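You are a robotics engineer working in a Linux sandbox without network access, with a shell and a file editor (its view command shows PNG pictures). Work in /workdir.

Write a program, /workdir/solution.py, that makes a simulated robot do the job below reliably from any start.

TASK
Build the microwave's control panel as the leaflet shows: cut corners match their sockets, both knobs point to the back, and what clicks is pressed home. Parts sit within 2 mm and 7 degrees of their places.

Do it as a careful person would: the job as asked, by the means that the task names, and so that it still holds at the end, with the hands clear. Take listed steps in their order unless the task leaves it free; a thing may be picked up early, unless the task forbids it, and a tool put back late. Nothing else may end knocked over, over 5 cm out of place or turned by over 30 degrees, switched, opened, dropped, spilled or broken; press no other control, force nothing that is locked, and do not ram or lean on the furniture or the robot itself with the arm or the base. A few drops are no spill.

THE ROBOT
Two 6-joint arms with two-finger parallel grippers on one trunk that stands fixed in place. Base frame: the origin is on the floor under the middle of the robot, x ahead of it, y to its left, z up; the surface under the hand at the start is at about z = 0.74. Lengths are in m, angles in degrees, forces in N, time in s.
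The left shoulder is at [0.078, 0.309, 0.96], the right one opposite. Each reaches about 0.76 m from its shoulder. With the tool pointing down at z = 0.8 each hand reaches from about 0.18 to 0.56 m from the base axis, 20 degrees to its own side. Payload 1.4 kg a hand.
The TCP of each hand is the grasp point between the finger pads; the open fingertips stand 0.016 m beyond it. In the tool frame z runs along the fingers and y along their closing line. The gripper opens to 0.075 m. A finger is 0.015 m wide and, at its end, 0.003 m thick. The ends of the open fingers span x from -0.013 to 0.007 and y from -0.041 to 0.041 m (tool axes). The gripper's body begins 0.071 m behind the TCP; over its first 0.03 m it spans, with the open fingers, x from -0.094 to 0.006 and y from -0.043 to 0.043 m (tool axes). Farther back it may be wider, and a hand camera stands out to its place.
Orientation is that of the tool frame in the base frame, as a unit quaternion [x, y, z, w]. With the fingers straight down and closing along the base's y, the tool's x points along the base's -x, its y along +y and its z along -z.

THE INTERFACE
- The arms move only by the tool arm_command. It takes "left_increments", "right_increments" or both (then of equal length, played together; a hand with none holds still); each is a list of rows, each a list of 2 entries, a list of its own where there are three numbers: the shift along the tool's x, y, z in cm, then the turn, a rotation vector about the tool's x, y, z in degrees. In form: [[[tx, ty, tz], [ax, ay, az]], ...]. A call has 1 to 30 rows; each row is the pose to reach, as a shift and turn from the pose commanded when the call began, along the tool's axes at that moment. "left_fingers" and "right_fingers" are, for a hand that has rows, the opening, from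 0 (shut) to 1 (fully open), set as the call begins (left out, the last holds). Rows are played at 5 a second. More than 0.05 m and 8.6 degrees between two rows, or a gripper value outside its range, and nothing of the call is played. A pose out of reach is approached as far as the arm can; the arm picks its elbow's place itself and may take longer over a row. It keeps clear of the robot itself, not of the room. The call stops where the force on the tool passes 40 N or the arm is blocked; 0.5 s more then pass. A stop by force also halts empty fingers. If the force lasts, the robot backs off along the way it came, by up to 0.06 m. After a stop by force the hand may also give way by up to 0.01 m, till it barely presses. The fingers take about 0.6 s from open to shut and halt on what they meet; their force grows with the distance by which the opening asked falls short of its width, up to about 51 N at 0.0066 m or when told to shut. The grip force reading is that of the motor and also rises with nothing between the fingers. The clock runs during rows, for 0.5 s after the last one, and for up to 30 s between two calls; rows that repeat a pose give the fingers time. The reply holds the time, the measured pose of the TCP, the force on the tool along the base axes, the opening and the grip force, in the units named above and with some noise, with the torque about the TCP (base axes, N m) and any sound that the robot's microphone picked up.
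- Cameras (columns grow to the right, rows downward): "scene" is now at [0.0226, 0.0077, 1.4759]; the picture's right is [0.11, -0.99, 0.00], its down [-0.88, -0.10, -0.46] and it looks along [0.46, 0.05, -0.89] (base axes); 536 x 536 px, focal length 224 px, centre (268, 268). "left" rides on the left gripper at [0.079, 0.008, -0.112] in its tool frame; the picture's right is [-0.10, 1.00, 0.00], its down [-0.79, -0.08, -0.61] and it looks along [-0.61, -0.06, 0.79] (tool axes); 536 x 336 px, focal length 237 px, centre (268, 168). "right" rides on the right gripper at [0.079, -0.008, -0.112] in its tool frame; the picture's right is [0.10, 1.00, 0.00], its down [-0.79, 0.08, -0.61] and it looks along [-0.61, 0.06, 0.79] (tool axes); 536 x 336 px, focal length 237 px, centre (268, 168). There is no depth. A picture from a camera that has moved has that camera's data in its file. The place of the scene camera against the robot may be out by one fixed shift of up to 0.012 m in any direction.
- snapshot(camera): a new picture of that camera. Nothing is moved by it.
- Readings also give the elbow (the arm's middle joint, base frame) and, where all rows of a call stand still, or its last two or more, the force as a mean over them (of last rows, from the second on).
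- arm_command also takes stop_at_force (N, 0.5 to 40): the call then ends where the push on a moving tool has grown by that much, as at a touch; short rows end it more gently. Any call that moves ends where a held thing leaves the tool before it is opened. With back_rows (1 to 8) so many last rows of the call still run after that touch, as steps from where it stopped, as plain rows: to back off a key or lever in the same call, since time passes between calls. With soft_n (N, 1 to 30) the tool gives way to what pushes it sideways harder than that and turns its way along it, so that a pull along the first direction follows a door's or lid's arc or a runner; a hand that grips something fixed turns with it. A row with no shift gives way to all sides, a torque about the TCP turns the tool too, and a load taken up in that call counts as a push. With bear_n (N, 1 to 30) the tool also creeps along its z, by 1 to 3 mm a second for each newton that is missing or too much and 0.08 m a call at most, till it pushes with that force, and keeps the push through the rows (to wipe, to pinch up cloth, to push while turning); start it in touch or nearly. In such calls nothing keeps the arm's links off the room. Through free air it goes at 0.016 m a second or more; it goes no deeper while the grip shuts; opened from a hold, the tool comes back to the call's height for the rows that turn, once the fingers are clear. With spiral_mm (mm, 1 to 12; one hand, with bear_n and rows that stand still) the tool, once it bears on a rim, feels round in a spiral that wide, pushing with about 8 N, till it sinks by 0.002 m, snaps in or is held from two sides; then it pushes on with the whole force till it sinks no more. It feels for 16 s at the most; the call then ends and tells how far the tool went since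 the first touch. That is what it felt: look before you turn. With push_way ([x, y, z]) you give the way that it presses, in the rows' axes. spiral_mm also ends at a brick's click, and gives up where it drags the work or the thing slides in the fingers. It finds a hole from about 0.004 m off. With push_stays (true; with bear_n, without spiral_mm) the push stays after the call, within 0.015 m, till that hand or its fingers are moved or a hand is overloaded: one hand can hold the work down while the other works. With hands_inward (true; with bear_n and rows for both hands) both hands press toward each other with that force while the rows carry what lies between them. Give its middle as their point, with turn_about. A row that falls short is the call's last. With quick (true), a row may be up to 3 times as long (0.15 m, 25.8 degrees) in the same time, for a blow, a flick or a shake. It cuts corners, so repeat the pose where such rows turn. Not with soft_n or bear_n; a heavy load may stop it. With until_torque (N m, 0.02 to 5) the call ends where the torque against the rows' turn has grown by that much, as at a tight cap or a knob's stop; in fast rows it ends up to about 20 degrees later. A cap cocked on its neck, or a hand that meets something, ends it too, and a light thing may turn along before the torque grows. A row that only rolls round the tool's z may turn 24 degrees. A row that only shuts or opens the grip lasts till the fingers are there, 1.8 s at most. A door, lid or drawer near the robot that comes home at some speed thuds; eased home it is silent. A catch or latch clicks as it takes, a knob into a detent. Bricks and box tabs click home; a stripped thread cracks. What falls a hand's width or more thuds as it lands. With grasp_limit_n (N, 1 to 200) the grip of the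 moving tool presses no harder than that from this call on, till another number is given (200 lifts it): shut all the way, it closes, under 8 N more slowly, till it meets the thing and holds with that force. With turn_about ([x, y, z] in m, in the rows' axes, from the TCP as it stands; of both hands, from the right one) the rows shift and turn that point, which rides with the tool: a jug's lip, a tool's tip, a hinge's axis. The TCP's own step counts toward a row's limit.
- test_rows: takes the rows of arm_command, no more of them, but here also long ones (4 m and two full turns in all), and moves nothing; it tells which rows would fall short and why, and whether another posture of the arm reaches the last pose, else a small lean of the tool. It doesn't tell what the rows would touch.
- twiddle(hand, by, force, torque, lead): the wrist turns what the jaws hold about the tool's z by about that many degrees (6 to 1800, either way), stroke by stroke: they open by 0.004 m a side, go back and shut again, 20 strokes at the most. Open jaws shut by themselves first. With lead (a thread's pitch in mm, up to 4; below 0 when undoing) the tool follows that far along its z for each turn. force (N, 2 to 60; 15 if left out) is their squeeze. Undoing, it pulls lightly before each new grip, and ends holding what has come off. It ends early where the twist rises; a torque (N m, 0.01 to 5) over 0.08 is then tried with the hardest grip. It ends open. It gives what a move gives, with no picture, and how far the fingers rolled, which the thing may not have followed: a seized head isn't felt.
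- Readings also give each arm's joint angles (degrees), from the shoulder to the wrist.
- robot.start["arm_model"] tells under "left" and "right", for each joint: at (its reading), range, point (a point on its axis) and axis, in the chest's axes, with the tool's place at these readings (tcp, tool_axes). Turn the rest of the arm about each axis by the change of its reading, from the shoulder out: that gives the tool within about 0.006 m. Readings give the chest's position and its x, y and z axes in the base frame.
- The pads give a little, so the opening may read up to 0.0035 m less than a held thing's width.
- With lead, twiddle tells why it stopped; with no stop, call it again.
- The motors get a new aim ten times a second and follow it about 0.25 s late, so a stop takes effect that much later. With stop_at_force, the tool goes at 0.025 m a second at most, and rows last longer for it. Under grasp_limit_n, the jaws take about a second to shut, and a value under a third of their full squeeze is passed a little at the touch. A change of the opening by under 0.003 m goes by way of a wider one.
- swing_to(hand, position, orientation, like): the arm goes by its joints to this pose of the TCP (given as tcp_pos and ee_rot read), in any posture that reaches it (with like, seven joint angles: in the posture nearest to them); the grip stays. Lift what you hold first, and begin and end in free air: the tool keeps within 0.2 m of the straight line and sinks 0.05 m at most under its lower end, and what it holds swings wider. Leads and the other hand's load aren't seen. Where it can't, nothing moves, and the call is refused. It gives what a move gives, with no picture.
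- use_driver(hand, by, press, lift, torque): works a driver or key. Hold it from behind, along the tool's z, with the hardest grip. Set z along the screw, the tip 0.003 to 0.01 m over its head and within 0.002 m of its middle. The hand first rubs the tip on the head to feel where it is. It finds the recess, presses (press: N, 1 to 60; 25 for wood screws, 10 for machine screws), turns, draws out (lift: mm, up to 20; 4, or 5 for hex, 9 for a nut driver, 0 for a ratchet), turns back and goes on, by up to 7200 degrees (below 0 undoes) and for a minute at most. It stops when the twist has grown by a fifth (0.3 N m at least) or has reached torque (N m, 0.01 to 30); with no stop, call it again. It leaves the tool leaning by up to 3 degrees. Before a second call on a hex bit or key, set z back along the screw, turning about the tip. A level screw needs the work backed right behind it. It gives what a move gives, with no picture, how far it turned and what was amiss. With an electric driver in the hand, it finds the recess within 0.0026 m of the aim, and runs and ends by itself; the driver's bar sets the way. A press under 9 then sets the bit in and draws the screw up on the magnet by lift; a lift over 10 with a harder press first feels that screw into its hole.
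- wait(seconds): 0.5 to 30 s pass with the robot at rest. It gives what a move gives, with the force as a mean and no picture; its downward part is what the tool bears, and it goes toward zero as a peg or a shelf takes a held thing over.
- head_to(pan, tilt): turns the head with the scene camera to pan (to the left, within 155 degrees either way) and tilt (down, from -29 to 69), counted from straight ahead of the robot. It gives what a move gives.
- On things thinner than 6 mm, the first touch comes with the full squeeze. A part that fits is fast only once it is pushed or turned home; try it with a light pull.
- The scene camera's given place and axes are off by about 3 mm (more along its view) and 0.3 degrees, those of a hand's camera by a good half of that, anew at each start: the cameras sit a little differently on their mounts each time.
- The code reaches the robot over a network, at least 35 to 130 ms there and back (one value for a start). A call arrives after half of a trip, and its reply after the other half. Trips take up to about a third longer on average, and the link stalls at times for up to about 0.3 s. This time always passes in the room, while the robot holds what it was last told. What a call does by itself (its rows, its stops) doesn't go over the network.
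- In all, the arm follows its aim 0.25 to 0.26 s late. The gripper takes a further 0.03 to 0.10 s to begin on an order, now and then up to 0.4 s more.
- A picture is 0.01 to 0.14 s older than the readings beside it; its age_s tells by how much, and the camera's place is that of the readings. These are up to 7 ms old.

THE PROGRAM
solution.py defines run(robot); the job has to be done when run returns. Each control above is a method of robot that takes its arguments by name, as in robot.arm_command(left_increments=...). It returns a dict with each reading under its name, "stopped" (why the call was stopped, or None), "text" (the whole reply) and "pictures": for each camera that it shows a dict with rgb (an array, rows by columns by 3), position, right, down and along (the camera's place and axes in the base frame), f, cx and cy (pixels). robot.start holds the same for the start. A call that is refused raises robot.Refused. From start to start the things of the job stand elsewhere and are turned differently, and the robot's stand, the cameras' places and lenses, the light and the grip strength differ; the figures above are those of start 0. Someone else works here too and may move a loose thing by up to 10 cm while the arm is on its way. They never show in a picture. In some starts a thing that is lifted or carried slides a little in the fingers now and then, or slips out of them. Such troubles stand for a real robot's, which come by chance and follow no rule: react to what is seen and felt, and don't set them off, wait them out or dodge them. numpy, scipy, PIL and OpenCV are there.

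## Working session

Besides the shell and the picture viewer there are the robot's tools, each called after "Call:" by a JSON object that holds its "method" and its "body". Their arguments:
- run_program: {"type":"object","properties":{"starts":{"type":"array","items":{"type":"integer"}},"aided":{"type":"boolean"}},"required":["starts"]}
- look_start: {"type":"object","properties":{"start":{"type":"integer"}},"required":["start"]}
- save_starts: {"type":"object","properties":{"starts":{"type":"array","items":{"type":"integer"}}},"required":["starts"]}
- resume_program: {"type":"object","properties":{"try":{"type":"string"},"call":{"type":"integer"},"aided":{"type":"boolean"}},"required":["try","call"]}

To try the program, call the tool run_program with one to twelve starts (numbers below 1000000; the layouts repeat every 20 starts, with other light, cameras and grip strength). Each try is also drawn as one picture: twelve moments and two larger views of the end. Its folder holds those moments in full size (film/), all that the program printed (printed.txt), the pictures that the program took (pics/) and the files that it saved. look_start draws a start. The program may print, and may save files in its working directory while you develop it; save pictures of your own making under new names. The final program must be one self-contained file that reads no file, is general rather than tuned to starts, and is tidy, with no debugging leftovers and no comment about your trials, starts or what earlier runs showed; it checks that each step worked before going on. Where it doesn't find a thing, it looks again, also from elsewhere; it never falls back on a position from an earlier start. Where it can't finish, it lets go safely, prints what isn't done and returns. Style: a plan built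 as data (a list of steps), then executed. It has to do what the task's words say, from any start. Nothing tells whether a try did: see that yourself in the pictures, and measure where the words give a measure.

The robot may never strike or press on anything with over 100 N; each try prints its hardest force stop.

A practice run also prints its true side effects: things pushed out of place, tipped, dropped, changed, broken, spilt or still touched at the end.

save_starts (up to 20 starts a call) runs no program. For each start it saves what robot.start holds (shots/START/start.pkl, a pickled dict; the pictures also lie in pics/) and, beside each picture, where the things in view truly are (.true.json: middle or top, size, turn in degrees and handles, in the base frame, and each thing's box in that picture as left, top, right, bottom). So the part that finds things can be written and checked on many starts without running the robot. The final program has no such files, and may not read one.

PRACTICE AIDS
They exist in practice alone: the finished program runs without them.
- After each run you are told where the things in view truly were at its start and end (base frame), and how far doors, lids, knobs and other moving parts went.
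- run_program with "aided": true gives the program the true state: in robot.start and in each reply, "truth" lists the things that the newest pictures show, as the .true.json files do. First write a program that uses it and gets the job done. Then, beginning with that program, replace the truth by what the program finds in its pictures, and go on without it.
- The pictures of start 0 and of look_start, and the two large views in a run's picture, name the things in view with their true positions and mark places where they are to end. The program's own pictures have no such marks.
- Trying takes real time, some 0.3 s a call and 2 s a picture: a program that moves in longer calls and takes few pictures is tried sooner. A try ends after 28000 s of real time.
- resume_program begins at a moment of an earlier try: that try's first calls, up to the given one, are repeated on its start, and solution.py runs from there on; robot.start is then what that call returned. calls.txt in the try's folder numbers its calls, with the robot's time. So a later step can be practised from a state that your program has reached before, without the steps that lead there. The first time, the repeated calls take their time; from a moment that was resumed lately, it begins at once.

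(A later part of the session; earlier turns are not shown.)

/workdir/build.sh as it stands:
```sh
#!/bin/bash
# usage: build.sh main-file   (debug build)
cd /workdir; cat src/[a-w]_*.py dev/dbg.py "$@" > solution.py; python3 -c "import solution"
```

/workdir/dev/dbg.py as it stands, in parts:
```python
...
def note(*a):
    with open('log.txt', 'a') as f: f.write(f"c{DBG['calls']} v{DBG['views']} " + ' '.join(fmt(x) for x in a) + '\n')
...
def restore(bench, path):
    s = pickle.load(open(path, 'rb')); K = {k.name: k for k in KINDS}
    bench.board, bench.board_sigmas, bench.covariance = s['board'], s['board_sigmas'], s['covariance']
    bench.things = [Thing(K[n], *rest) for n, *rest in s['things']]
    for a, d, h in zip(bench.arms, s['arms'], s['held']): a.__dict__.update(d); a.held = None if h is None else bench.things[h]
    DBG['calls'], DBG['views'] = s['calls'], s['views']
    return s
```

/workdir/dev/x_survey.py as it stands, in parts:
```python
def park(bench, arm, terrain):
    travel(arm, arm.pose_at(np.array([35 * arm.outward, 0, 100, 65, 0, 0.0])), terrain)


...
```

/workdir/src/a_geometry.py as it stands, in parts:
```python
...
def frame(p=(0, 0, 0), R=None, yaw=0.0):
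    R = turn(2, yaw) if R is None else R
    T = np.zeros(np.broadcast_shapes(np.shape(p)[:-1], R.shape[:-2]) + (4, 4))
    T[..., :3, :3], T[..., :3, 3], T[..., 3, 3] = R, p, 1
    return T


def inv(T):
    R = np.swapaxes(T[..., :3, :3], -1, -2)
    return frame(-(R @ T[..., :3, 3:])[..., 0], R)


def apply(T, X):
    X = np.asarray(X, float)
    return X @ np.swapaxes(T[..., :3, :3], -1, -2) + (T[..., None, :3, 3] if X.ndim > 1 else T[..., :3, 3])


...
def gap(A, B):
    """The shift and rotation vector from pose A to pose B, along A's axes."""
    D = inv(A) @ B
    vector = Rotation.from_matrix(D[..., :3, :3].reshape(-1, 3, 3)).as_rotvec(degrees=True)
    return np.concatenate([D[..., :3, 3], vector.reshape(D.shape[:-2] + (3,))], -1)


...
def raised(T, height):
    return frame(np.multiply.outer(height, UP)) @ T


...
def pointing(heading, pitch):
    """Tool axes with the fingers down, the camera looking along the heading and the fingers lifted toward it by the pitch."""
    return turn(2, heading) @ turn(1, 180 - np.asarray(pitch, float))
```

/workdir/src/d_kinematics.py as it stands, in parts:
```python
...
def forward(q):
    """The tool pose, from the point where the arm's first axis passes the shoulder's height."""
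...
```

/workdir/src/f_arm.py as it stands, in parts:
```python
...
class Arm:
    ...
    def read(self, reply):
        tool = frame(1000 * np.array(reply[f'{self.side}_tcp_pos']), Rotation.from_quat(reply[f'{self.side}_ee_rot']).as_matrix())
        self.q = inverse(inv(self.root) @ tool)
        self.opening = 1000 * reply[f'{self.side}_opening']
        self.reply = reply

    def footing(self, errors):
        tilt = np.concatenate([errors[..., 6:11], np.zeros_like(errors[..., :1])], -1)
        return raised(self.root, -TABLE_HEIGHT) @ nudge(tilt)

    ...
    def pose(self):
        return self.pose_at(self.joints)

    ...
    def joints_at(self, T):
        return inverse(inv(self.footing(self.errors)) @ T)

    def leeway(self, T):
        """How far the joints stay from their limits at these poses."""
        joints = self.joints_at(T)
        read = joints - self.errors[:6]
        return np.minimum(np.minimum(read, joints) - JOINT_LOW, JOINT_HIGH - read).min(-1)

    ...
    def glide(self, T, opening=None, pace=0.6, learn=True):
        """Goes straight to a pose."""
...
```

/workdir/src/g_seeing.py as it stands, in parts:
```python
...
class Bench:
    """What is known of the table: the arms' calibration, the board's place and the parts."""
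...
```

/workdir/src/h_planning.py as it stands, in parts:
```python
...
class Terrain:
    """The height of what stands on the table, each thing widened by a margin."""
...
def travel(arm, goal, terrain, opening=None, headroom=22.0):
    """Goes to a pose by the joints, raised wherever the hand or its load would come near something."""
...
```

```bash
cd /workdir; cat src/g_seeing.py dev/x_survey.py dev/dbg.py
```

```text
# ---------------------------------------------------------------- finding things in pictures

WORK_AREA = np.array([[160.0, -640.0], [810.0, 640.0]])


class Colours:
    """Sorts the pixels that show the free table, or something on it, by how they differ from the table around them."""

    def __init__(self, view, hidden):
        self.view = view
        grid = np.stack(np.meshgrid(*(np.arange(n, dtype='f4') for n in view.size)), -1)
        ground = view.ground(grid, 15.0)[..., :2]
        self.open = ((ground > WORK_AREA[0]) & (ground < WORK_AREA[1])).all(-1) & ~view.cover(view.blockers + hidden, 3)
        soft = cv2.GaussianBlur(view.tone, (0, 0), 0.7)
        bluish = self.open & (soft[..., 1] < np.percentile(soft[self.open][:, 1] if self.open.any() else 0, 30) + 0.1)
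        usual = np.median(soft[bluish], 0) if bluish.any() else tone(RGB[0])
        plain = (self.open & (np.abs(soft - usual) < [0.6, 0.12, 0.06]).all(-1)).astype('f4')[..., None]
        table = ((cv2.blur(soft * plain, (61, 61)) + 0.03 * usual) / (cv2.blur(plain, (61, 61))[..., None] + 0.03))
        light, warm, green = np.moveaxis(soft - table, -1, 0)
        neutral = (warm < 0.4) & (np.abs(green) < 0.3)
        classes = dict(red=green < -0.25, green=green > 0.42, warm=(warm > 0.62) & (green > -0.25), blue=warm < -0.25,
                       zinc=(warm > 0.36) & (warm < 0.68) & (np.abs(green) < 0.2), white=neutral & (warm > 0.1) & (light > 0.03),
                       dark=neutral & (light < -0.1) & ((warm > 0.11) | (light < -0.75)))
        self.classes = {name: mask & self.open for name, mask in classes.items()}
        self.filled = self.open & (np.any(list(classes.values()), 0) | (warm > 0.12))

    def blobs(self, colour):
        """The pixels of each patch of that colour, with its holes filled."""
        mask = cv2.morphologyEx(self.classes[colour].astype('u1'), cv2.MORPH_OPEN, np.ones((2, 2), 'u1'), anchor=(0, 0))
        mask = cv2.morphologyEx(mask, cv2.MORPH_CLOSE, np.ones((3, 3), 'u1'))
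        for contour in cv2.findContours(mask, cv2.RETR_EXTERNAL, cv2.CHAIN_APPROX_SIMPLE)[0]:
            if cv2.contourArea(contour) > 14:
                patch = cv2.drawContours(np.zeros_like(mask), [contour], 0, 1, cv2.FILLED)
                yield np.argwhere(patch)[:, ::-1].astype(float)

    def agreement(self, kind, pose, blob=None):
        """The share of the part's outline that is in the open, and how well that share is filled by the blob alone."""
        outline = self.view.cover([(kind.shape, inv(self.view.pose) @ pose)])
        uv = self.view.pixel(apply(pose, kind.shape.corners))
        seen = outline & self.open
        shown = seen.sum() / max(1, outline.sum()) * self.view.inside(uv, 0).mean()
        if not seen.any():
            return 0.0, 0.0
        inner = cv2.erode(seen.astype('u1'), np.ones((3, 3), 'u1')) > 0
        match = self.filled[inner if inner.any() else seen].mean()
        if blob is not None:
            match *= outline[blob[:, 1].astype(int), blob[:, 0].astype(int)].mean()
        return shown, match


def best_placings(colours, kind, poses, shifts):
    """For each pose, its shift along the table at which the picture changes colour most as the part's edges would make it."""
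    view, found = colours.view, []
    scale = np.array([0.7, 1.2, 1.2], 'f4')
    blur = max(0.8, 1.0 * view.focus / np.linalg.norm(poses[0][:3, 3] - view.pose[:3, 3]))
    soft = cv2.GaussianBlur(np.dstack([view.tone, colours.open.astype('f4')]), (0, 0), blur * 0.7)
    for pose in poses:
        edges = Edges(view, kind.shape, inv(view.pose) @ pose, margin=-400)
        chosen = np.flatnonzero(edges.painted)
        chosen = chosen[::len(chosen) // 130 + 1]
        if len(chosen) < 8:
            continue
        paints, normal = edges.paints[:, chosen], edges.normal[chosen]
        way = unit((tone(RGB)[paints[1]] - tone(RGB)[paints[0]]) * scale) * scale
        uv = view.project(edges.P[chosen] + (shifts @ view.pose[:3, :3])[:, None])
        after, before = sample(soft, uv + blur * normal), sample(soft, uv - blur * normal)
        step = np.tanh(((after - before)[..., :3] * way).sum(2) / 0.25)
        score = np.where(view.inside(uv) & (np.minimum(after, before)[..., 3] > 0.9), step - 0.15, 0).mean(1)
        found.append((score.max(), frame(shifts[score.argmax()]) @ pose))
    return [pose for _, pose in sorted(found, key=lambda entry: -entry[0])]


def refit(view, kind, pose, blockers=(), reaches=(3, 2)):
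    """Fits a part that stands level, near that pose and at its height."""
    fit = fit_edges(view, kind.shape, inv(view.pose) @ pose, knowledge(4, 4, 0.4, 0.2, 0.2, 8), blockers, reaches)
    fit.pose = view.pose @ fit.pose
    return fit


def match(colours, kind, blob, height=0.0):
    """The best reading of a blob as a part of that kind standing at that height, or None."""
    view = colours.view
    points = view.ground(blob, height + 0.6 * min(kind.size[2], 22))
    middle = np.r_[points[:, :2].mean(0), height]
    outline = view.cover([(kind.shape, inv(view.pose) @ frame(middle))]).sum()
    if not (0.05 if kind is FASCIA else 0.22) < len(blob) / max(outline, 1) < (4 if kind in (FASCIA, FUSE) else 2.3):
        return None
    along, across, yaws = np.arange(-7.5, 8, 1.5), np.arange(-7.5, 8, 1.5), np.arange(0, kind.period, 12 if kind.period > 30 else 30)
    axis = 0.0
    if kind is FASCIA:
        values, vectors = np.linalg.eigh(np.cov(points[:, :2].T))
        if values[1] < 15 ** 2:
            return None
        axis = np.degrees(np.arctan2(*vectors[::-1, 1]))
        (x, y), sides, angle = cv2.minAreaRect(points[:, :2].astype('f4'))
        axis = angle + 90 * round(wrap(axis - angle, 180) / 90)
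        spare = max(15, 175 - max(sides) / 2)
        middle, along, across = np.array([x, y, height]), np.arange(-spare, spare, 3), np.arange(-15, 16, 2.5)
        yaws = np.add.outer([0, 180], [-3, -1.5, 0, 1.5, 3]).ravel() + axis
    shifts = apply(frame(yaw=axis), [(x, y, 0) for x in along for y in across])
    best = None
    for pose in best_placings(colours, kind, frame(middle, yaw=yaws), shifts)[:3]:
        fit = refit(view, kind, pose)
        shown, agreement = colours.agreement(kind, fit.pose, blob)
        score = fit.support * agreement * min(1, shown / (0.45 if kind is FASCIA else 0.8))
        if best is None or score > best.score:
            best = Thing(kind, fit.pose, score, np.linalg.norm(fit.pose[:3, 3] - view.pose[:3, 3]))
    return best


class Bench:
    """What is known of the table: the arms' calibration, the board's place and the parts."""

    def __init__(self, robot):
        self.robot = robot
        self.arms = [Arm(robot, side) for side in ('left', 'right')]
        self.board, self.board_sigmas, self.covariance = None, (30, 30, 5), None
        self.things = []
        self.rng = np.random.default_rng(0)

    def loose(self):
        return [thing for thing in self.things if not thing.fitted and all(arm.held is not thing for arm in self.arms)]

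    def place_of(self, thing):
        return next((arm.pose @ arm.in_hand for arm in self.arms if arm.held is thing), thing.pose)

    def in_the_way(self, view, things):
        return [(thing.kind.shape, inv(view.pose) @ self.place_of(thing)) for thing in things]

    def look(self, arm):
        """A picture from that arm's camera, posed by the board where it shows and else by the arm's readings."""
        picture = self.robot.snapshot(camera=arm.side)
        trace_truth(picture)  #D
        hand = inv(arm.mount)
        view = View(picture['pictures'][arm.side], arm.pose @ arm.mount, [(fingers(arm.opening), hand), (palm(arm.opening), hand)])
        if self.board is None:
            self.board = self.spot_board(view)
        view.anchored = self.board is not None and self.anchor(arm, view)
        if not any(other.sightings for other in self.arms):
            self.board = None
        trace_view(self, arm, view)  #D
        return view

    def find_mount(self, arm):
        """Corrects the camera's given place on the hand by where it sees the fingers."""
        picture = self.robot.snapshot(camera=arm.side)['pictures'][arm.side]
        DBG['calls'] += 1  #D
        hand, shape = inv(arm.given_mount), fingers(arm.opening, 1.5)
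        view = View(picture, arm.pose @ arm.given_mount, [(palm(arm.opening), hand)])
        prior = carry_over(hand).T @ knowledge(1.5, 1.5, 3, 0.2, 0.2, 0.2) @ carry_over(hand)
        near = search_edges(view, shape, hand, np.linalg.inv(prior), self.rng)
        fit = fit_edges(view, shape, near, prior, reaches=(5, 3, 2.5), expected=hand, by_paint=True)
        note('mount', arm.side, gap(arm.given_mount, inv(fit.pose)), fit.support)  #D
        if fit.support > 0.55:
            arm.given_mount = inv(fit.pose)
        return fit.support > 0.55

    @staticmethod
    def spot_board(view):
        """A first guess at the board's place, from a green patch of its size."""
        green = cv2.morphologyEx((view.tone[..., 2] > 0.3).astype('u1'), cv2.MORPH_CLOSE, np.ones((7, 7), 'u1'))
        for contour in sorted(cv2.findContours(green, cv2.RETR_EXTERNAL, cv2.CHAIN_APPROX_NONE)[0], key=cv2.contourArea)[:-4:-1]:
            (x, y), sides, angle = cv2.minAreaRect(view.ground(contour[:, 0], BOARD_TOP)[:, :2].astype('f4'))
            if 260 < max(sides) < 400 and 35 < min(sides) < 110:
                return frame([x, y, BOARD_TOP], yaw=wrap(angle + 90 * (sides[1] > sides[0]) + 90, 180) - 90)
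        return None

    def doubt(self, arm):
        """The covariance of a nudge of the arm's camera, as its calibration has it."""
        first = len(ERROR_SIGMAS) * self.arms.index(arm)
        own = slice(first, first + len(ERROR_SIGMAS))
        spread = np.diag(ERROR_SIGMAS ** 2) if self.covariance is None else self.covariance[own, own]
        J = gap(arm.pose @ arm.mount, arm.camera_for(arm.q, arm.aim, arm.errors + 1e-3 * np.eye(len(ERROR_SIGMAS)))) / 1e-3
        return 2 * J.T @ spread @ J + np.diag([1, 1, 1, 0.25, 0.25, 0.25]) ** 2

    def anchor(self, arm, view):
        T = inv(view.pose) @ self.board
        blockers = self.in_the_way(view, [thing for thing in self.things if apart(self.place_of(thing), self.board) < 260])
        edges = Edges(view, BOARD, T, view.blockers + blockers)
        if len(edges.uv) < 100 or np.median(edges.P[:, 2]) > 400:
            return False
        across = carry_over(inv(T))
        spread = across @ self.doubt(arm) @ across.T
        if not any(other.sightings for other in self.arms):
            spread = np.diag([12, 12, 15, 4, 4, 3]) ** 2
        elif not arm.sightings:
            spread += np.diag([15, 15, 0, 0, 0, 3]) ** 2
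        vague = np.median((edges.J @ spread * edges.J).sum(1)) > 2.5 ** 2
        for attempt in range(5 if vague else 2):
            near = search_edges(view, BOARD, T, spread * (1 if vague else 4), self.rng, blockers) if vague or attempt else T
            fit = fit_edges(view, BOARD, near, np.linalg.inv(spread), blockers, (4, 3, 2.5) if vague else (4, 2.5), T, True)
            if fit.support > 0.55:
                break
        else:
            note('no anchor', arm.side, fit.support, fit.count)  #D
            return False
        note('anchor', arm.side, len(arm.sightings), attempt, fit.support, fit.count, gap(arm.pose, self.board @ inv(fit.pose) @ inv(arm.mount)))  #D
        if not arm.sightings or np.abs(arm.q - arm.sightings[-1][0]).max() > 4:
            across = carry_over(fit.pose)
            spread = across @ np.linalg.inv(fit.information + 1e-3 * np.eye(6)) @ across.T + np.diag([0.3, 0.3, 0.3, 0.1, 0.1, 0.1]) ** 2
            arm.sightings.append((arm.q, arm.aim, inv(fit.pose), np.linalg.inv(np.linalg.cholesky(spread))))
            del arm.sightings[12:-30]
            self.board, self.covariance = calibrate(self.arms, self.board, self.board_sigmas, 4 if len(arm.sightings) < 6 else 1)
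        view.pose = self.board @ inv(fit.pose)
        return True

    def colours(self, view):
        busy = [thing for thing in self.things if thing not in self.loose()]
        T = inv(view.pose) @ self.board
        return Colours(view, [(BOARD, T), (BOLT_TABS, T)] + self.in_the_way(view, busy))

    def survey(self, view, anew=None):
        """Brings the list of loose things up to date. What lies about the pose `anew` is looked at afresh."""
        colours = self.colours(view)
        eye = view.pose[:3, 3]
        for thing in self.loose():
            if np.linalg.norm(thing.pose[:3, 3] - eye) < 1.3 * max(thing.distance, 300):
                shown, filled = colours.agreement(thing.kind, thing.pose)
                if shown > (0.3 if thing.kind is FASCIA else 0.7) and filled < (0.6 if thing.kind is FASCIA else 0.2):
                    note('gone', thing.kind.name, thing.pose[:2, 3])  #D
                    self.things.remove(thing)
        known, found = self.loose(), []
        for colour in colours.classes:
            for blob in colours.blobs(colour):
                spot = frame(view.ground(blob.mean(0), 10.0))
                distance = np.linalg.norm(spot[:3, 3] - eye)
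                there = [thing for thing in known if covers(thing, spot, 8)]
                wanted = anew is not None and (apart(spot, anew) < 45 or any(apart(thing.pose, anew) < 10 for thing in there))
                if distance > 560 or not wanted and any(thing.score > 0.5 and thing.distance < 1.35 * distance for thing in there):
                    continue
                readings = [match(colours, kind, blob) for kind in KINDS if kind.colour == colour]
                best = max(filter(None, readings), key=lambda thing: thing.score, default=None)
                if best is not None and best.score > 0.3:
                    note('  saw', best.kind.name, best.pose[:2, 3], yaw_of(best.pose), best.distance, [r.score for r in readings if r])  #D
                    found.append(best)
        found.sort(key=lambda thing: -thing.score * thing.kind.size[:2].prod() ** 0.2)
        kept = []
        for thing in found:
            if not any(clash(thing, other) for other in kept) and self.enter(thing, anew):
                kept.append(thing)
                if thing.kind is BLOCK:
                    kept += self.find_fuse(view, thing)
        return colours

    def enter(self, new, anew):
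        """Takes a sighting into the list, unless a better one stands in its place."""
        rivals = [thing for thing in self.loose() if clash(thing, new)]
        fresh = anew is not None and any(apart(thing.pose, anew) < 10 for thing in rivals)
        if any(worth(thing) * (0.6 if fresh else 1) > worth(new) for thing in rivals):
            return False
        self.things = [thing for thing in self.things if thing not in rivals] + [new]
        return True

    def find_fuse(self, view, block):
        fit = refit(view, FUSE, level(block.pose, block.pose[2, 3] + GROOVE))
        note('  fuse', fit.support, gap(block.pose, fit.pose))  #D
        self.things = [thing for thing in self.things if thing.fitted or thing.kind is not FUSE or apart(thing.pose, block.pose) > 30
                       or thing not in self.loose()]
        if fit.support < 0.45 or any(thing.kind is FUSE and thing not in self.loose() for thing in self.things):
            return []
        self.things.append(Thing(FUSE, fit.pose, block.score, block.distance))
        return self.things[-1:]


def worth(thing):
    return thing.score * thing.kind.size[:2].prod() ** 0.15 / max(thing.distance, 200) ** 0.7


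def covers(thing, spot, margin):
    return (np.abs((inv(thing.pose) @ spot)[:2, 3]) < thing.kind.size[:2] / 2 + margin).all()


def clash(a, b):
    if {a.kind, b.kind} == {FUSE, BLOCK} and abs(a.pose[2, 3] - b.pose[2, 3]) > GROOVE / 2:
        return False
    return covers(a, b.pose, b.kind.size[:2].min() / 2 - 3) and covers(b, a.pose, a.kind.size[:2].max() / 2)\
        or covers(b, a.pose, a.kind.size[:2].min() / 2 - 3) and covers(a, b.pose, b.kind.size[:2].max() / 2)


def park(bench, arm, terrain):
    travel(arm, arm.pose_at(np.array([35 * arm.outward, 0, 100, 65, 0, 0.0])), terrain)


def viewpoint(arm, target, heading, pitch, distance, lean):
    """The tool pose whose camera sees the target from that distance, on a line that leans so far from the vertical."""
    R = pointing(heading, pitch)
    eye = target + distance * (turn(2, heading) @ turn(1, -lean))[:, 2]
    return frame(eye - R @ arm.mount[:3, 3], R)


CALIBRATION_VIEWS = ((0, -10, 15, 230, 33), (30, -45, 10, 200, 30), (60, 25, 22, 190, 40), (80, 0, 0, 200, 22), (10, -15, 38, 180, 58),
                     (-10, -85, 22, 180, 45), (70, 0, 5, 290, 42), (90, 50, 20, 170, 42))
SURVEY_VIEWS = ((0, 10, 85, 80, 0, 0), (55, 5, 95, 70, 0, 0), (30, 25, 75, 65, 0, 0), (0, 30, 70, 60, 0, 0), (-30, 15, 85, 70, 0, 0),
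                (-55, 0, 100, 75, 0, 0), (-50, 0, 100, 75, 0, -60))


def run(robot):
    bench = Bench(robot)
    terrain = Terrain(None, [])
    for arm in bench.arms:
        bench.find_mount(arm)
        park(bench, arm, terrain)
    for arm in bench.arms:
        s = arm.outward
        for y, heading in ((30, -10), (-60, -25), (120, 0)):
            if bench.board is None:
                travel(arm, viewpoint(arm, np.array([520, s * y, 0]), s * heading, 15, 290, 32), terrain)
                bench.look(arm)
        for y, heading, pitch, distance, lean in CALIBRATION_VIEWS:
            target = apply(bench.board, [-s * y, 0, 0])
            for more in range(0, 30, 5):
                T = viewpoint(arm, target, s * heading, pitch + more, distance, min(lean + more, 60))
                if arm.leeway(T) > 8:
                    travel(arm, T, terrain, headroom=70)
                    bench.look(arm)
                    break
        park(bench, arm, terrain)
    bench.board_sigmas = (0.01, 0.01, 0.001)
    note('board', bench.board[:2, 3], yaw_of(bench.board), [a.errors for a in bench.arms], [a.friction for a in bench.arms])
    for arm in bench.arms:
        for joints in SURVEY_VIEWS:
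            travel(arm, arm.pose_at(np.array(joints) * [arm.outward, 1, 1, 1, -arm.outward, -arm.outward]), terrain, headroom=70)
            bench.survey(bench.look(arm))
        park(bench, arm, terrain)
    report(bench)
    checkpoint(bench)
import pickle, time, os
np.set_printoptions(precision=2, suppress=True, linewidth=220)
DBG = dict(calls=0, views=0, truth={}, t0=time.time(), last=[])
def fmt(a):
    if isinstance(a, (float, np.floating)): return f'{a:.2f}'
    if isinstance(a, (list, tuple)): return '[' + ' '.join(fmt(x) for x in a) + ']'
    if isinstance(a, np.ndarray): return '[' + ' '.join(f'{x:.2f}' for x in a.ravel()) + ']'
    return str(a)
def note(*a):
    with open('log.txt', 'a') as f: f.write(f"c{DBG['calls']} v{DBG['views']} " + ' '.join(fmt(x) for x in a) + '\n')
def trace_call(arm, reply):
    DBG['calls'] += 1
    odd = [l for l in reply['text'].split('\n') if 'sound' in l.lower() or 'reach' in l or 'stopped' in l or 'click' in l]
    if odd: note('TEXT', odd)
def trace_truth(r):
    DBG['calls'] += 1
    DBG['last'] = r.get('truth') or []
    for t in DBG['last']: DBG['truth'][(t['name'], tuple(np.round(t['centre'][:2], 2)))] = t
def trace_view(bench, arm, view):
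    DBG['views'] += 1
    ok, png = cv2.imencode('.png', view.rgb.astype('u1'))
    pickle.dump(dict(png=png, f=view.focus, pose=view.pose, side=arm.side, mount=arm.mount, opening=arm.opening, board=bench.board, truth=DBG['last'], anchored=view.anchored,
                     held=None if arm.held is None else (arm.held.kind.name, arm.in_hand), things=[(t.kind.name, bench.place_of(t), t.fitted) for t in bench.things]), open(f"v{DBG['views']:03d}.pkl", 'wb'))
def report(bench):
    for t in bench.things: note('THING', t.kind.name, t.pose[:3, 3], yaw_of(t.pose), t.score, t.distance)
    pickle.dump(list(DBG['truth'].values()), open('truth.pk', 'wb'))
    print(len(bench.things), 'things; missing', [k.name for k in KINDS if sum(t.kind is k for t in bench.things) < 1 + (k is SWITCH)], 'cpu', round(time.process_time()), 'real', round(time.time() - DBG['t0']))
def state_of(bench):
    arms = [{k: v for k, v in a.__dict__.items() if k not in ('robot', 'reply', 'held')} for a in bench.arms]
    return dict(arms=arms, board=bench.board, board_sigmas=bench.board_sigmas, covariance=bench.covariance, things=[(t.kind.name, t.pose, t.score, t.distance, t.fitted) for t in bench.things],
                held=[None if a.held is None else bench.things.index(a.held) for a in bench.arms], calls=DBG['calls'], views=DBG['views'], extra=getattr(bench, 'extra', None))
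def checkpoint(bench):
    pickle.dump(state_of(bench), open(f"ck{DBG['calls']:04d}.pk", 'wb')); note('CHECKPOINT')
def restore(bench, path):
    s = pickle.load(open(path, 'rb')); K = {k.name: k for k in KINDS}
    bench.board, bench.board_sigmas, bench.covariance = s['board'], s['board_sigmas'], s['covariance']
    bench.things = [Thing(K[n], *rest) for n, *rest in s['things']]
    for a, d, h in zip(bench.arms, s['arms'], s['held']): a.__dict__.update(d); a.held = None if h is None else bench.things[h]
    DBG['calls'], DBG['views'] = s['calls'], s['views']
    return s
```

```bash
cd /workdir; ls runs runs/009_start0 | head -120; cat runs/009_start0/log.txt | grep -E "THING|board|mount" ; cat dev/mont.py; cat runs/009_start0/calls.txt | head -5
```

```text
runs:
002_start1
003_start0
004_start0
005_start0
006_start13
006_start2
007_start18
007_start7
007_start9
008_start18
009_start0
009_start15

runs/009_start0:
calls.txt
ck0070.pk
film
film.png
log.txt
pics
printed.txt
solution.py
truth.pk
v001.pkl
v002.pkl
v003.pkl
v004.pkl
v005.pkl
v006.pkl
v007.pkl
v008.pkl
v009.pkl
v010.pkl
v011.pkl
v012.pkl
v013.pkl
v014.pkl
v015.pkl
v016.pkl
v017.pkl
v018.pkl
v019.pkl
v020.pkl
v021.pkl
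v022.pkl
v023.pkl
v024.pkl
v025.pkl
v026.pkl
v027.pkl
v028.pkl
v029.pkl
v030.pkl
v031.pkl
c1 v0 mount left [0.69 0.63 -1.54 -0.09 0.10 0.22] 0.85
c3 v0 mount right [0.65 0.13 0.52 0.08 -0.03 -0.13] 0.86
c40 v17 board [508.46 -30.13] -91.18 [[-1.31 0.22 -0.25 -2.08 -0.76 1.09 -0.68 -1.32 -1.49 0.20 -0.27 0.17 0.07 0.09 0.04 -0.01 -0.12 0.05 -0.03 -0.02 0.03 -0.03 -0.01] [-1.27 -0.06 0.58 0.31 0.04 -2.58 0.68 1.30 -1.14 -0.27 -0.26 -0.13 0.10 -0.11 0.12 -0.06 0.04 0.02 -0.03 -0.03 -0.00 -0.02 -0.03]] [[0.29 0.90 0.80 0.45 0.45 0.40] [0.35 0.90 0.80 0.45 0.45 0.40]]
c70 v31 THING timer [358.02 343.22 -0.15] -67.45 0.87 394.88
c70 v31 THING grooved block [512.89 335.64 -0.05] 116.40 0.86 457.21
c70 v31 THING fuse [512.82 335.28 11.95] 116.26 0.86 457.21
c70 v31 THING relay [375.27 96.08 -0.06] -7.96 0.85 452.56
c70 v31 THING buzzer [348.76 176.93 -0.05] -2.59 0.82 413.82
c70 v31 THING fascia [621.21 -61.40 -0.10] -91.55 0.80 530.90
c70 v31 THING selector [578.77 150.70 -0.10] -175.99 0.86 391.38
c70 v31 THING display module [503.47 205.47 -0.15] -109.20 0.68 341.10
c70 v31 THING stop keycap [686.89 -2.79 -0.12] 73.83 0.83 526.34
c70 v31 THING microswitch [488.89 -244.80 -0.03] 52.21 0.78 444.69
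c70 v31 THING door plunger [373.78 -264.15 -0.05] 40.53 0.59 396.67
c70 v31 THING bezel [752.40 -252.74 -0.15] 20.46 0.82 472.72
c70 v31 THING large knob [543.78 -363.51 -0.18] -43.94 0.82 342.16
c70 v31 THING start keycap [553.11 -173.79 -0.05] 162.23 0.71 367.62
c70 v31 THING large knob [765.19 -184.32 -0.01] 24.38 0.36 495.05
c70 v31 THING small knob [281.43 -23.51 -0.13] -96.68 0.83 382.23
c70 v31 THING microswitch [383.76 -171.25 -0.06] 160.43 0.77 364.38
import sys,pickle,cv2,numpy as np,glob
def mont(ims,cols,out='/tmp/z.png'):
    h=max(i.shape[0] for i in ims); w=max(i.shape[1] for i in ims)
    ims=[np.pad(i,((0,h-i.shape[0]),(0,w-i.shape[1]),(0,0))) for i in ims]
    while len(ims)%cols: ims.append(np.zeros_like(ims[0]))
    cv2.imwrite(out,np.vstack([np.hstack(ims[i:i+cols]) for i in range(0,len(ims),cols)]))
if __name__=='__main__':
    sc=float(sys.argv[1]); cols=int(sys.argv[2]); y0,y1,x0,x1=map(int,sys.argv[3].split(','))
    ims=[]
    for f in sys.argv[4:]:
        im=(pickle.load(open(f,'rb'))['pic']['rgb'][:,:,::-1] if f.endswith('pkl') else cv2.imread(f))[y0:y1,x0:x1][::-1,::-1]
        im=cv2.resize(im,None,fx=sc,fy=sc,interpolation=cv2.INTER_CUBIC)
        cv2.putText(im,f.split('/')[-1][:-4],(3,14),0,0.5,(0,255,255),1); ims.append(im)
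    mont(ims,cols)
1 0.2 s snapshot
2 3.3 s arm_command
3 3.4 s snapshot
4 6.5 s arm_command
5 10.7 s arm_command
```

View /workdir/start0/pics/000_scene.png

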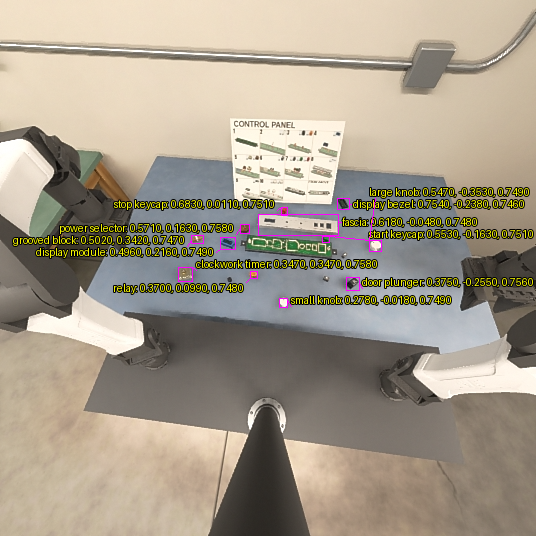

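```bash
cd /workdir; ls pics runs/00[2-5]*/ | head -80; python3 - <<'E'
import json,glob
for s in range(20):
    d={}
    for f in glob.glob(f'shots/{s}/pics/*.true.json'):
        j=json.load(open(f))
        for t in (j if isinstance(j,list) else j.get('things',[])):
            d[(t['name'],round(t['centre'][0],2),round(t['centre'][1],2))]=t
    if s==0: print(list(d.values())[0]); 
    print(s,' '.join(f"{k[0].split()[-1][:4]}({k[1]*100:.0f},{k[2]*100:.0f},{t.get('turn',t.get('yaw',0)):.0f})" for k,t in d.items()))
E
```

```text
pics:

runs/002_start1/:
pics

runs/003_start0/:
calls.txt
film
film.png
pics
printed.txt
solution.py

runs/004_start0/:
calls.txt
film
film.png
leaf10.pkl
leaf2.pkl
leaf3.pkl
leaf7.pkl
leaf8.pkl
leaf9.pkl
pics
printed.txt
solution.py

runs/005_start0/:
b00.pkl
b01.pkl
b02.pkl
b03.pkl
b04.pkl
b05.pkl
b06.pkl
b07.pkl
b08.pkl
b09.pkl
b10.pkl
b11.pkl
b12.pkl
b13.pkl
b14.pkl
b15.pkl
b16.pkl
b17.pkl
b18.pkl
b19.pkl
b20.pkl
b21.pkl
b22.pkl
b23.pkl
b24.pkl
b25.pkl
b26.pkl
b27.pkl
calls.txt
film
film.png
pics
printed.txt
solution.py
{'name': 'power selector', 'centre': [0.571, 0.163, 0.758], 'size': [0.03, 0.034, 0.035], 'yaw': -176.0, 'tilt': 0, 'foot_top_z': [0.74, 0.775]}
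0 sele(57,16,-176) time(35,35,-66) keyc(68,1,75) keyc(55,-16,163) plun(38,-26,-137) modu(50,22,-107) rela(37,10,-9) buzz(34,18,-49) fuse(50,34,-62) micr(38,-16,-18) fasc(62,-5,-90) beze(75,-24,-159) knob(28,-2,-98) knob(55,-35,-42) bloc(50,34,-62)
1 sele(74,31,-87) time(36,36,-127) keyc(64,-18,109) keyc(64,-12,101) plun(47,-32,-58) modu(61,7,29) rela(63,25,-80) buzz(48,30,-93) fuse(44,36,-99) micr(43,23,2) micr(32,-12,61) fasc(30,14,-96) beze(37,-33,-47) knob(42,-8,23) knob(55,-30,56) bloc(44,36,-99)
2 sele(30,17,12) time(41,23,58) keyc(38,-27,-53) keyc(41,3,166) plun(37,-6,32) modu(40,10,-37) rela(56,41,81) buzz(51,43,16) fuse(32,27,-89) micr(40,17,-67) micr(37,-19,90) fasc(62,6,109) beze(33,-37,-95) knob(57,-24,119) knob(42,-15,-10) bloc(32,27,-89)
3 sele(33,1,-114) time(41,31,-129) keyc(63,-35,137) keyc(37,-24,-176) plun(39,-54,-100) modu(42,-0,-70) rela(59,20,83) buzz(68,6,174) fuse(47,15,-82) micr(57,-37,-161) micr(52,-48,-34) fasc(61,-4,-87) beze(45,-50,-91) knob(58,-44,148) knob(57,-31,-56) bloc(47,15,-82)
4 sele(59,9,175) time(48,16,-168) keyc(36,-30,-20) keyc(39,-23,-125) plun(60,-45,-49) modu(57,24,45) rela(35,2,-96) buzz(57,36,25) fuse(41,18,-66) micr(49,-34,76) micr(36,-15,-27) fasc(62,-12,-94) beze(58,-38,121) knob(47,-46,102) knob(41,-1,-95) bloc(41,18,-66)
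5 sele(48,43,-166) time(59,36,51) keyc(70,-18,-22) keyc(42,-15,23) plun(55,-41,108) modu(46,14,-173) rela(28,28,-125) buzz(48,23,80) fuse(52,32,-114) micr(38,22,62) micr(41,-9,59) fasc(67,12,101) beze(44,1,150) knob(47,-15,52) knob(57,-28,84) bloc(52,32,-114)
6 sele(42,10,51) time(68,35,-61) keyc(49,-26,-54) keyc(40,-28,72) plun(43,-22,-53) modu(54,33,-21) rela(45,17,98) buzz(48,30,-25) fuse(42,34,-83) micr(36,6,-11) micr(40,4,14) fasc(63,13,-68) beze(63,-27,53) knob(50,-36,76) knob(51,-17,-170) bloc(42,34,-83)
7 sele(41,1,33) time(55,22,-45) keyc(40,-9,-157) keyc(43,-27,-130) plun(23,-31,-40) modu(56,41,-96) rela(62,37,-107) buzz(63,25,-157) fuse(55,29,-105) micr(42,-38,-156) micr(31,-7,83) fasc(64,-1,-89) beze(60,-39,40) knob(42,-54,-165) knob(50,-29,16) bloc(55,29,-105)
8 sele(71,33,-17) time(61,34,127) keyc(28,-3,147) keyc(63,-24,-106) plun(36,-16,-154) modu(26,12,-126) rela(63,20,-3) buzz(32,35,5) fuse(34,29,-93) micr(45,-13,-38) micr(41,19,43) fasc(63,-4,105) beze(35,1,-92) knob(44,-36,-75) knob(47,-23,-170) bloc(34,29,-93)
9 sele(49,44,77) time(58,28,0) keyc(39,-27,-37) keyc(43,9,-52) plun(50,-31,-51) modu(28,24,-93) rela(35,35,-176) buzz(57,7,-25) fuse(41,16,-65) micr(56,-8,159) micr(70,-25,179) fasc(65,-5,86) beze(38,-11,112) knob(65,-26,-155) knob(78,-25,-65) bloc(41,16,-65)
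10 sele(47,39,90) time(60,25,-158) keyc(70,-16,142) keyc(43,-46,124) plun(48,-39,-8) modu(64,14,78) rela(39,4,63) buzz(31,21,110) fuse(38,24,-99) micr(37,-12,149) micr(23,-15,-42) fasc(63,-8,-90) beze(31,-34,6) knob(51,-28,-62) knob(43,-28,-48) bloc(38,24,-99)
11 sele(42,16,35) time(66,13,-178) keyc(51,-26,-148) keyc(46,-28,-113) plun(52,-46,142) modu(66,23,119) rela(33,-3,-11) buzz(38,2,-175) fuse(55,32,-78) micr(43,-32,-149) micr(57,-26,-149) fasc(63,-7,73) beze(29,-14,-117) knob(40,-12,30) knob(32,-24,178) bloc(55,32,-78)
12 sele(65,36,-29) time(65,30,-98) keyc(41,-28,-68) keyc(55,-21,-116) plun(28,-3,99) modu(36,42,68) rela(46,50,169) buzz(60,42,170) fuse(37,35,-75) micr(32,15,78) micr(26,3,-102) fasc(62,6,-78) beze(39,15,-171) knob(33,-8,-130) knob(60,-17,-13) bloc(37,35,-75)
13 sele(38,11,130) time(39,23,-128) keyc(28,-2,110) keyc(56,-12,-144) plun(55,-22,9) modu(54,39,-133) rela(49,50,-80) buzz(22,34,138) fuse(53,32,-70) micr(43,-28,10) micr(28,-23,146) fasc(60,7,-94) beze(50,-40,-93) knob(47,-30,-150) knob(56,-34,85) bloc(53,32,-70)
14 sele(28,20,127) time(69,43,170) keyc(52,-17,131) keyc(39,-6,125) plun(48,-10,-73) modu(29,44,-62) rela(73,36,-68) buzz(39,13,172) fuse(47,47,-96) micr(26,-21,29) fasc(43,35,-176) beze(41,7,-15) knob(23,7,-28) knob(33,0,-172) bloc(47,47,-96)
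15 time(57,19,69) keyc(43,-35,-134) keyc(59,-40,122) plun(41,-4,-69) modu(43,11,-65) rela(48,0,72) buzz(39,15,-166) fuse(45,27,-56) micr(47,-19,177) fasc(71,-5,-102) beze(47,-6,84) knob(60,-33,-85) knob(50,-32,-26) bloc(45,27,-56)
16 sele(41,-7,-161) time(62,23,46) keyc(27,-36,10) keyc(63,-35,-94) plun(56,-35,87) modu(52,18,-176) rela(42,-21,-87) buzz(34,6,93) fuse(33,11,-66) micr(58,2,179) micr(71,-32,135) fasc(68,-11,92) beze(61,-54,44) knob(38,-16,23) knob(51,-42,-148) bloc(33,11,-66)
17 sele(38,8,-132) time(37,1,-47) keyc(42,-27,-88) keyc(60,-30,-47) plun(58,-42,39) modu(21,14,-44) rela(39,41,60) buzz(60,43,-13) fuse(52,32,-51) micr(74,-16,-158) micr(66,-20,147) fasc(60,-10,-87) beze(37,-12,67) knob(56,-36,-8) knob(45,-4,166) bloc(52,32,-51)
18 sele(48,47,130) keyc(48,-17,156) keyc(38,-14,-7) plun(36,-3,-145) modu(39,10,86) rela(33,28,82) buzz(42,17,18) fuse(42,38,-50) micr(32,-28,159) fasc(61,7,-88) beze(41,-21,169) knob(43,-14,-5) knob(57,-19,-156) bloc(42,38,-50)
19 sele(55,33,-46) time(41,8,-140) keyc(41,-34,-97) keyc(50,-30,81) plun(74,-33,-62) modu(76,27,111) rela(53,43,30) buzz(40,38,124) fuse(40,23,-120) micr(45,-14,173) micr(63,-37,-159) fasc(65,-6,-94) beze(42,-20,-46) knob(39,-48,103) knob(46,-3,154) bloc(40,23,-120)
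```

```bash
cd /workdir; python3 - <<'E'
s=open('dev/x_survey.py').read()
head=s[:s.index('def run(robot)')]
open('dev/x_servo.py','w').write(head+'''
def run(robot):
    bench = Bench(robot)
    restore(bench, '/workdir/runs/009_start0/ck0070.pk')
    terrain = Terrain(bench.board, [(t.kind.shape, t.pose) for t in bench.things])
    rng = np.random.default_rng(0)
    for arm, x, heading, pitch in ((bench.arms[0], -74, 0, 16), (bench.arms[1], 50, 90, 35)):
        T0 = frame(apply(bench.board, [x, 0, 50]), pointing(heading, pitch))
        rows = [[(s[:3] / 10).tolist(), s[3:].tolist()] for s in gap(forward(arm.aim), forward(np.linspace(arm.joints, arm.joints_at(T0), 4)[1:]))]
        r = robot.test_rows(**{f'{arm.side}_increments': rows}); note('test', {k: v for k, v in r.items() if k != 'pictures'})
        rows = [[(s[:3] / 10).tolist(), s[3:].tolist()] for s in gap(forward(arm.aim), inv(arm.footing(arm.errors)) @ frame([[200, 300 * arm.outward, 20], [100, 0, 100]], pointing(100, 0)))]
        r = robot.test_rows(**{f'{arm.side}_increments': rows}); note('test', {k: v for k, v in r.items() if k != 'pictures'})
        travel(arm, raised(T0, 20), terrain)
        note('arrive', arm.leeway(T0), arm.pose[:3, 3] - raised(T0, 20)[:3, 3])
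        for k in range(14):
            T = frame(np.r_[rng.normal(0, 1.0, 2), [12, 4, 1.5, -5][k % 4]]) @ T0
            for i in range(4):
                want = arm.joints_at(T) - arm.joints
                arm.glide(T)
                e = arm.pose[:3, 3] - T[:3, 3]
                note(k, i, 'err', e, 'want', want, 'miss', arm.joints_at(T) - arm.joints, 'lag', arm.aim - arm.q)
                if np.linalg.norm(e) < 0.25: break
            note('   fr', arm.friction, 'sag', arm.sag)
        p = arm.pose[:3, 3]
        for i in range(3):
            arm.read(robot.wait(seconds=2)); note('creep', arm.pose[:3, 3] - p)
        park(bench, arm, terrain)
''')
E
./build.sh dev/x_servo.py
```

```text
(no output)
```

Call:
{"method": "resume_program", "body": {"try": "009_start0", "call": 70, "aided": true}}

```text
start 0: the program crashed; ended at 149 s after 0 calls; force stops 0; side effects: none; picture: runs/010_start0/film.png
truly, at the start (base frame, m): power selector middle [0.571, 0.163, 0.758], turned -176.0 degrees; clockwork timer middle [0.347, 0.347, 0.758], turned -66.0 degrees; stop keycap middle [0.683, 0.011, 0.751], turned 75.0 degrees; start keycap middle [0.553, -0.163, 0.751], turned 163.0 degrees; door plunger middle [0.375, -0.255, 0.756], turned -137.0 degrees; display module middle [0.496, 0.216, 0.749], turned -107.0 degrees; relay middle [0.37, 0.099, 0.748], turned -9.0 degrees; buzzer middle [0.342, 0.18, 0.747], turned -49.0 degrees; line fuse middle [0.502, 0.342, 0.755], turned -62.0 degrees; microswitch middle [0.383, -0.164, 0.748], turned -18.0 degrees; fascia middle [0.618, -0.048, 0.748], turned -90.0 degrees; display bezel middle [0.754, -0.238, 0.746], turned -159.0 degrees; small knob middle [0.278, -0.018, 0.749],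 turned -98.0 degrees; large knob middle [0.547, -0.353, 0.749], turned -42.0 degrees; grooved block middle [0.502, 0.342, 0.747], turned -62.0 degrees
truly, at the end (base frame, m): power selector middle [0.571, 0.163, 0.758], turned -176.0 degrees; clockwork timer middle [0.347, 0.347, 0.758], turned -66.0 degrees; stop keycap middle [0.683, 0.011, 0.751], turned 75.0 degrees; start keycap middle [0.553, -0.163, 0.751], turned 163.0 degrees; door plunger middle [0.375, -0.255, 0.756], turned -137.0 degrees; display module middle [0.496, 0.216, 0.749], turned -107.0 degrees; relay middle [0.37, 0.099, 0.748], turned -9.0 degrees; buzzer middle [0.342, 0.18, 0.747], turned -49.0 degrees; line fuse middle [0.502, 0.342, 0.755], turned -62.0 degrees; microswitch middle [0.49, -0.234, 0.748], turned 51.0 degrees; fascia middle [0.618, -0.048, 0.748], turned -90.0 degrees; display bezel middle [0.754, -0.238, 0.746], turned -159.0 degrees; small knob middle [0.278, -0.018, 0.749], turned -98.0 degrees; large knob middle [0.547, -0.353, 0.749], turned -42.0 degrees; grooved block middle [0.502, 0.342, 0.747], turned -62.0 degrees
Traceback (most recent call last):
  File "solution.py", line 1086, in run
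    bench = Bench(robot)
  File "solution.py", line 785, in __init__
    self.arms = [Arm(robot, side) for side in ('left', 'right')]
                 ~~~^^^^^^^^^^^^^
  File "solution.py", line 523, in __init__
    picture = start['pictures'][side]
              ~~~~~~~~~~~~~~~~~^^^^^^
KeyError: 'left'
```

```bash
cd /workdir; cat >> dev/dbg.py <<'E'

def resumed(robot, path):
    bench = object.__new__(Bench); bench.robot = robot; bench.rng = np.random.default_rng(0)
    bench.arms = [object.__new__(Arm) for _ in range(2)]
    for a in bench.arms: a.robot = robot; a.reply = robot.start
    restore(bench, '/workdir/runs/' + path)
    return bench
E
python3 - <<'E'
s=open('/workdir/dev/x_servo.py').read()
s=s.replace("""    bench = Bench(robot)
    restore(bench, '/workdir/runs/009_start0/ck0070.pk')""","    bench = resumed(robot, '009_start0/ck0070.pk')")
open('/workdir/dev/x_servo.py','w').write(s)
E
./build.sh dev/x_servo.py
```

```text
(no output)
```

Call:
{"method": "resume_program", "body": {"try": "009_start0", "call": 70, "aided": true}}

```text
start 0: the program ran to its end; ended at 304 s after 126 calls; force stops 0; side effects: none; picture: runs/011_start0/film.png
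truly, at the start (base frame, m): power selector middle [0.571, 0.163, 0.758], turned -176.0 degrees; clockwork timer middle [0.347, 0.347, 0.758], turned -66.0 degrees; stop keycap middle [0.683, 0.011, 0.751], turned 75.0 degrees; start keycap middle [0.553, -0.163, 0.751], turned 163.0 degrees; door plunger middle [0.375, -0.255, 0.756], turned -137.0 degrees; display module middle [0.496, 0.216, 0.749], turned -107.0 degrees; relay middle [0.37, 0.099, 0.748], turned -9.0 degrees; buzzer middle [0.342, 0.18, 0.747], turned -49.0 degrees; line fuse middle [0.502, 0.342, 0.755], turned -62.0 degrees; microswitch middle [0.383, -0.164, 0.748], turned -18.0 degrees; fascia middle [0.618, -0.048, 0.748], turned -90.0 degrees; display bezel middle [0.754, -0.238, 0.746], turned -159.0 degrees; small knob middle [0.278, -0.018, 0.749], turned -98.0 degrees; large knob middle [0.547, -0.353, 0.749], turned -42.0 degrees; grooved block middle [0.502, 0.342, 0.747], turned -62.0 degrees
truly, at the end (base frame, m): power selector middle [0.571, 0.163, 0.758], turned -176.0 degrees; clockwork timer middle [0.347, 0.347, 0.758], turned -66.0 degrees; stop keycap middle [0.683, 0.011, 0.751], turned 75.0 degrees; start keycap middle [0.553, -0.163, 0.751], turned 163.0 degrees; door plunger middle [0.375, -0.255, 0.756], turned -137.0 degrees; display module middle [0.496, 0.216, 0.749], turned -107.0 degrees; relay middle [0.37, 0.099, 0.748], turned -9.0 degrees; line fuse middle [0.502, 0.342, 0.755], turned -62.0 degrees; microswitch middle [0.49, -0.234, 0.748], turned 51.0 degrees; fascia middle [0.618, -0.048, 0.748], turned -90.0 degrees; display bezel middle [0.754, -0.238, 0.746], turned -159.0 degrees; small knob middle [0.278, -0.018, 0.749], turned -98.0 degrees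; large knob middle [0.547, -0.353, 0.749], turned -42.0 degrees; grooved block middle [0.502, 0.342, 0.747], turned -62.0 degrees
```

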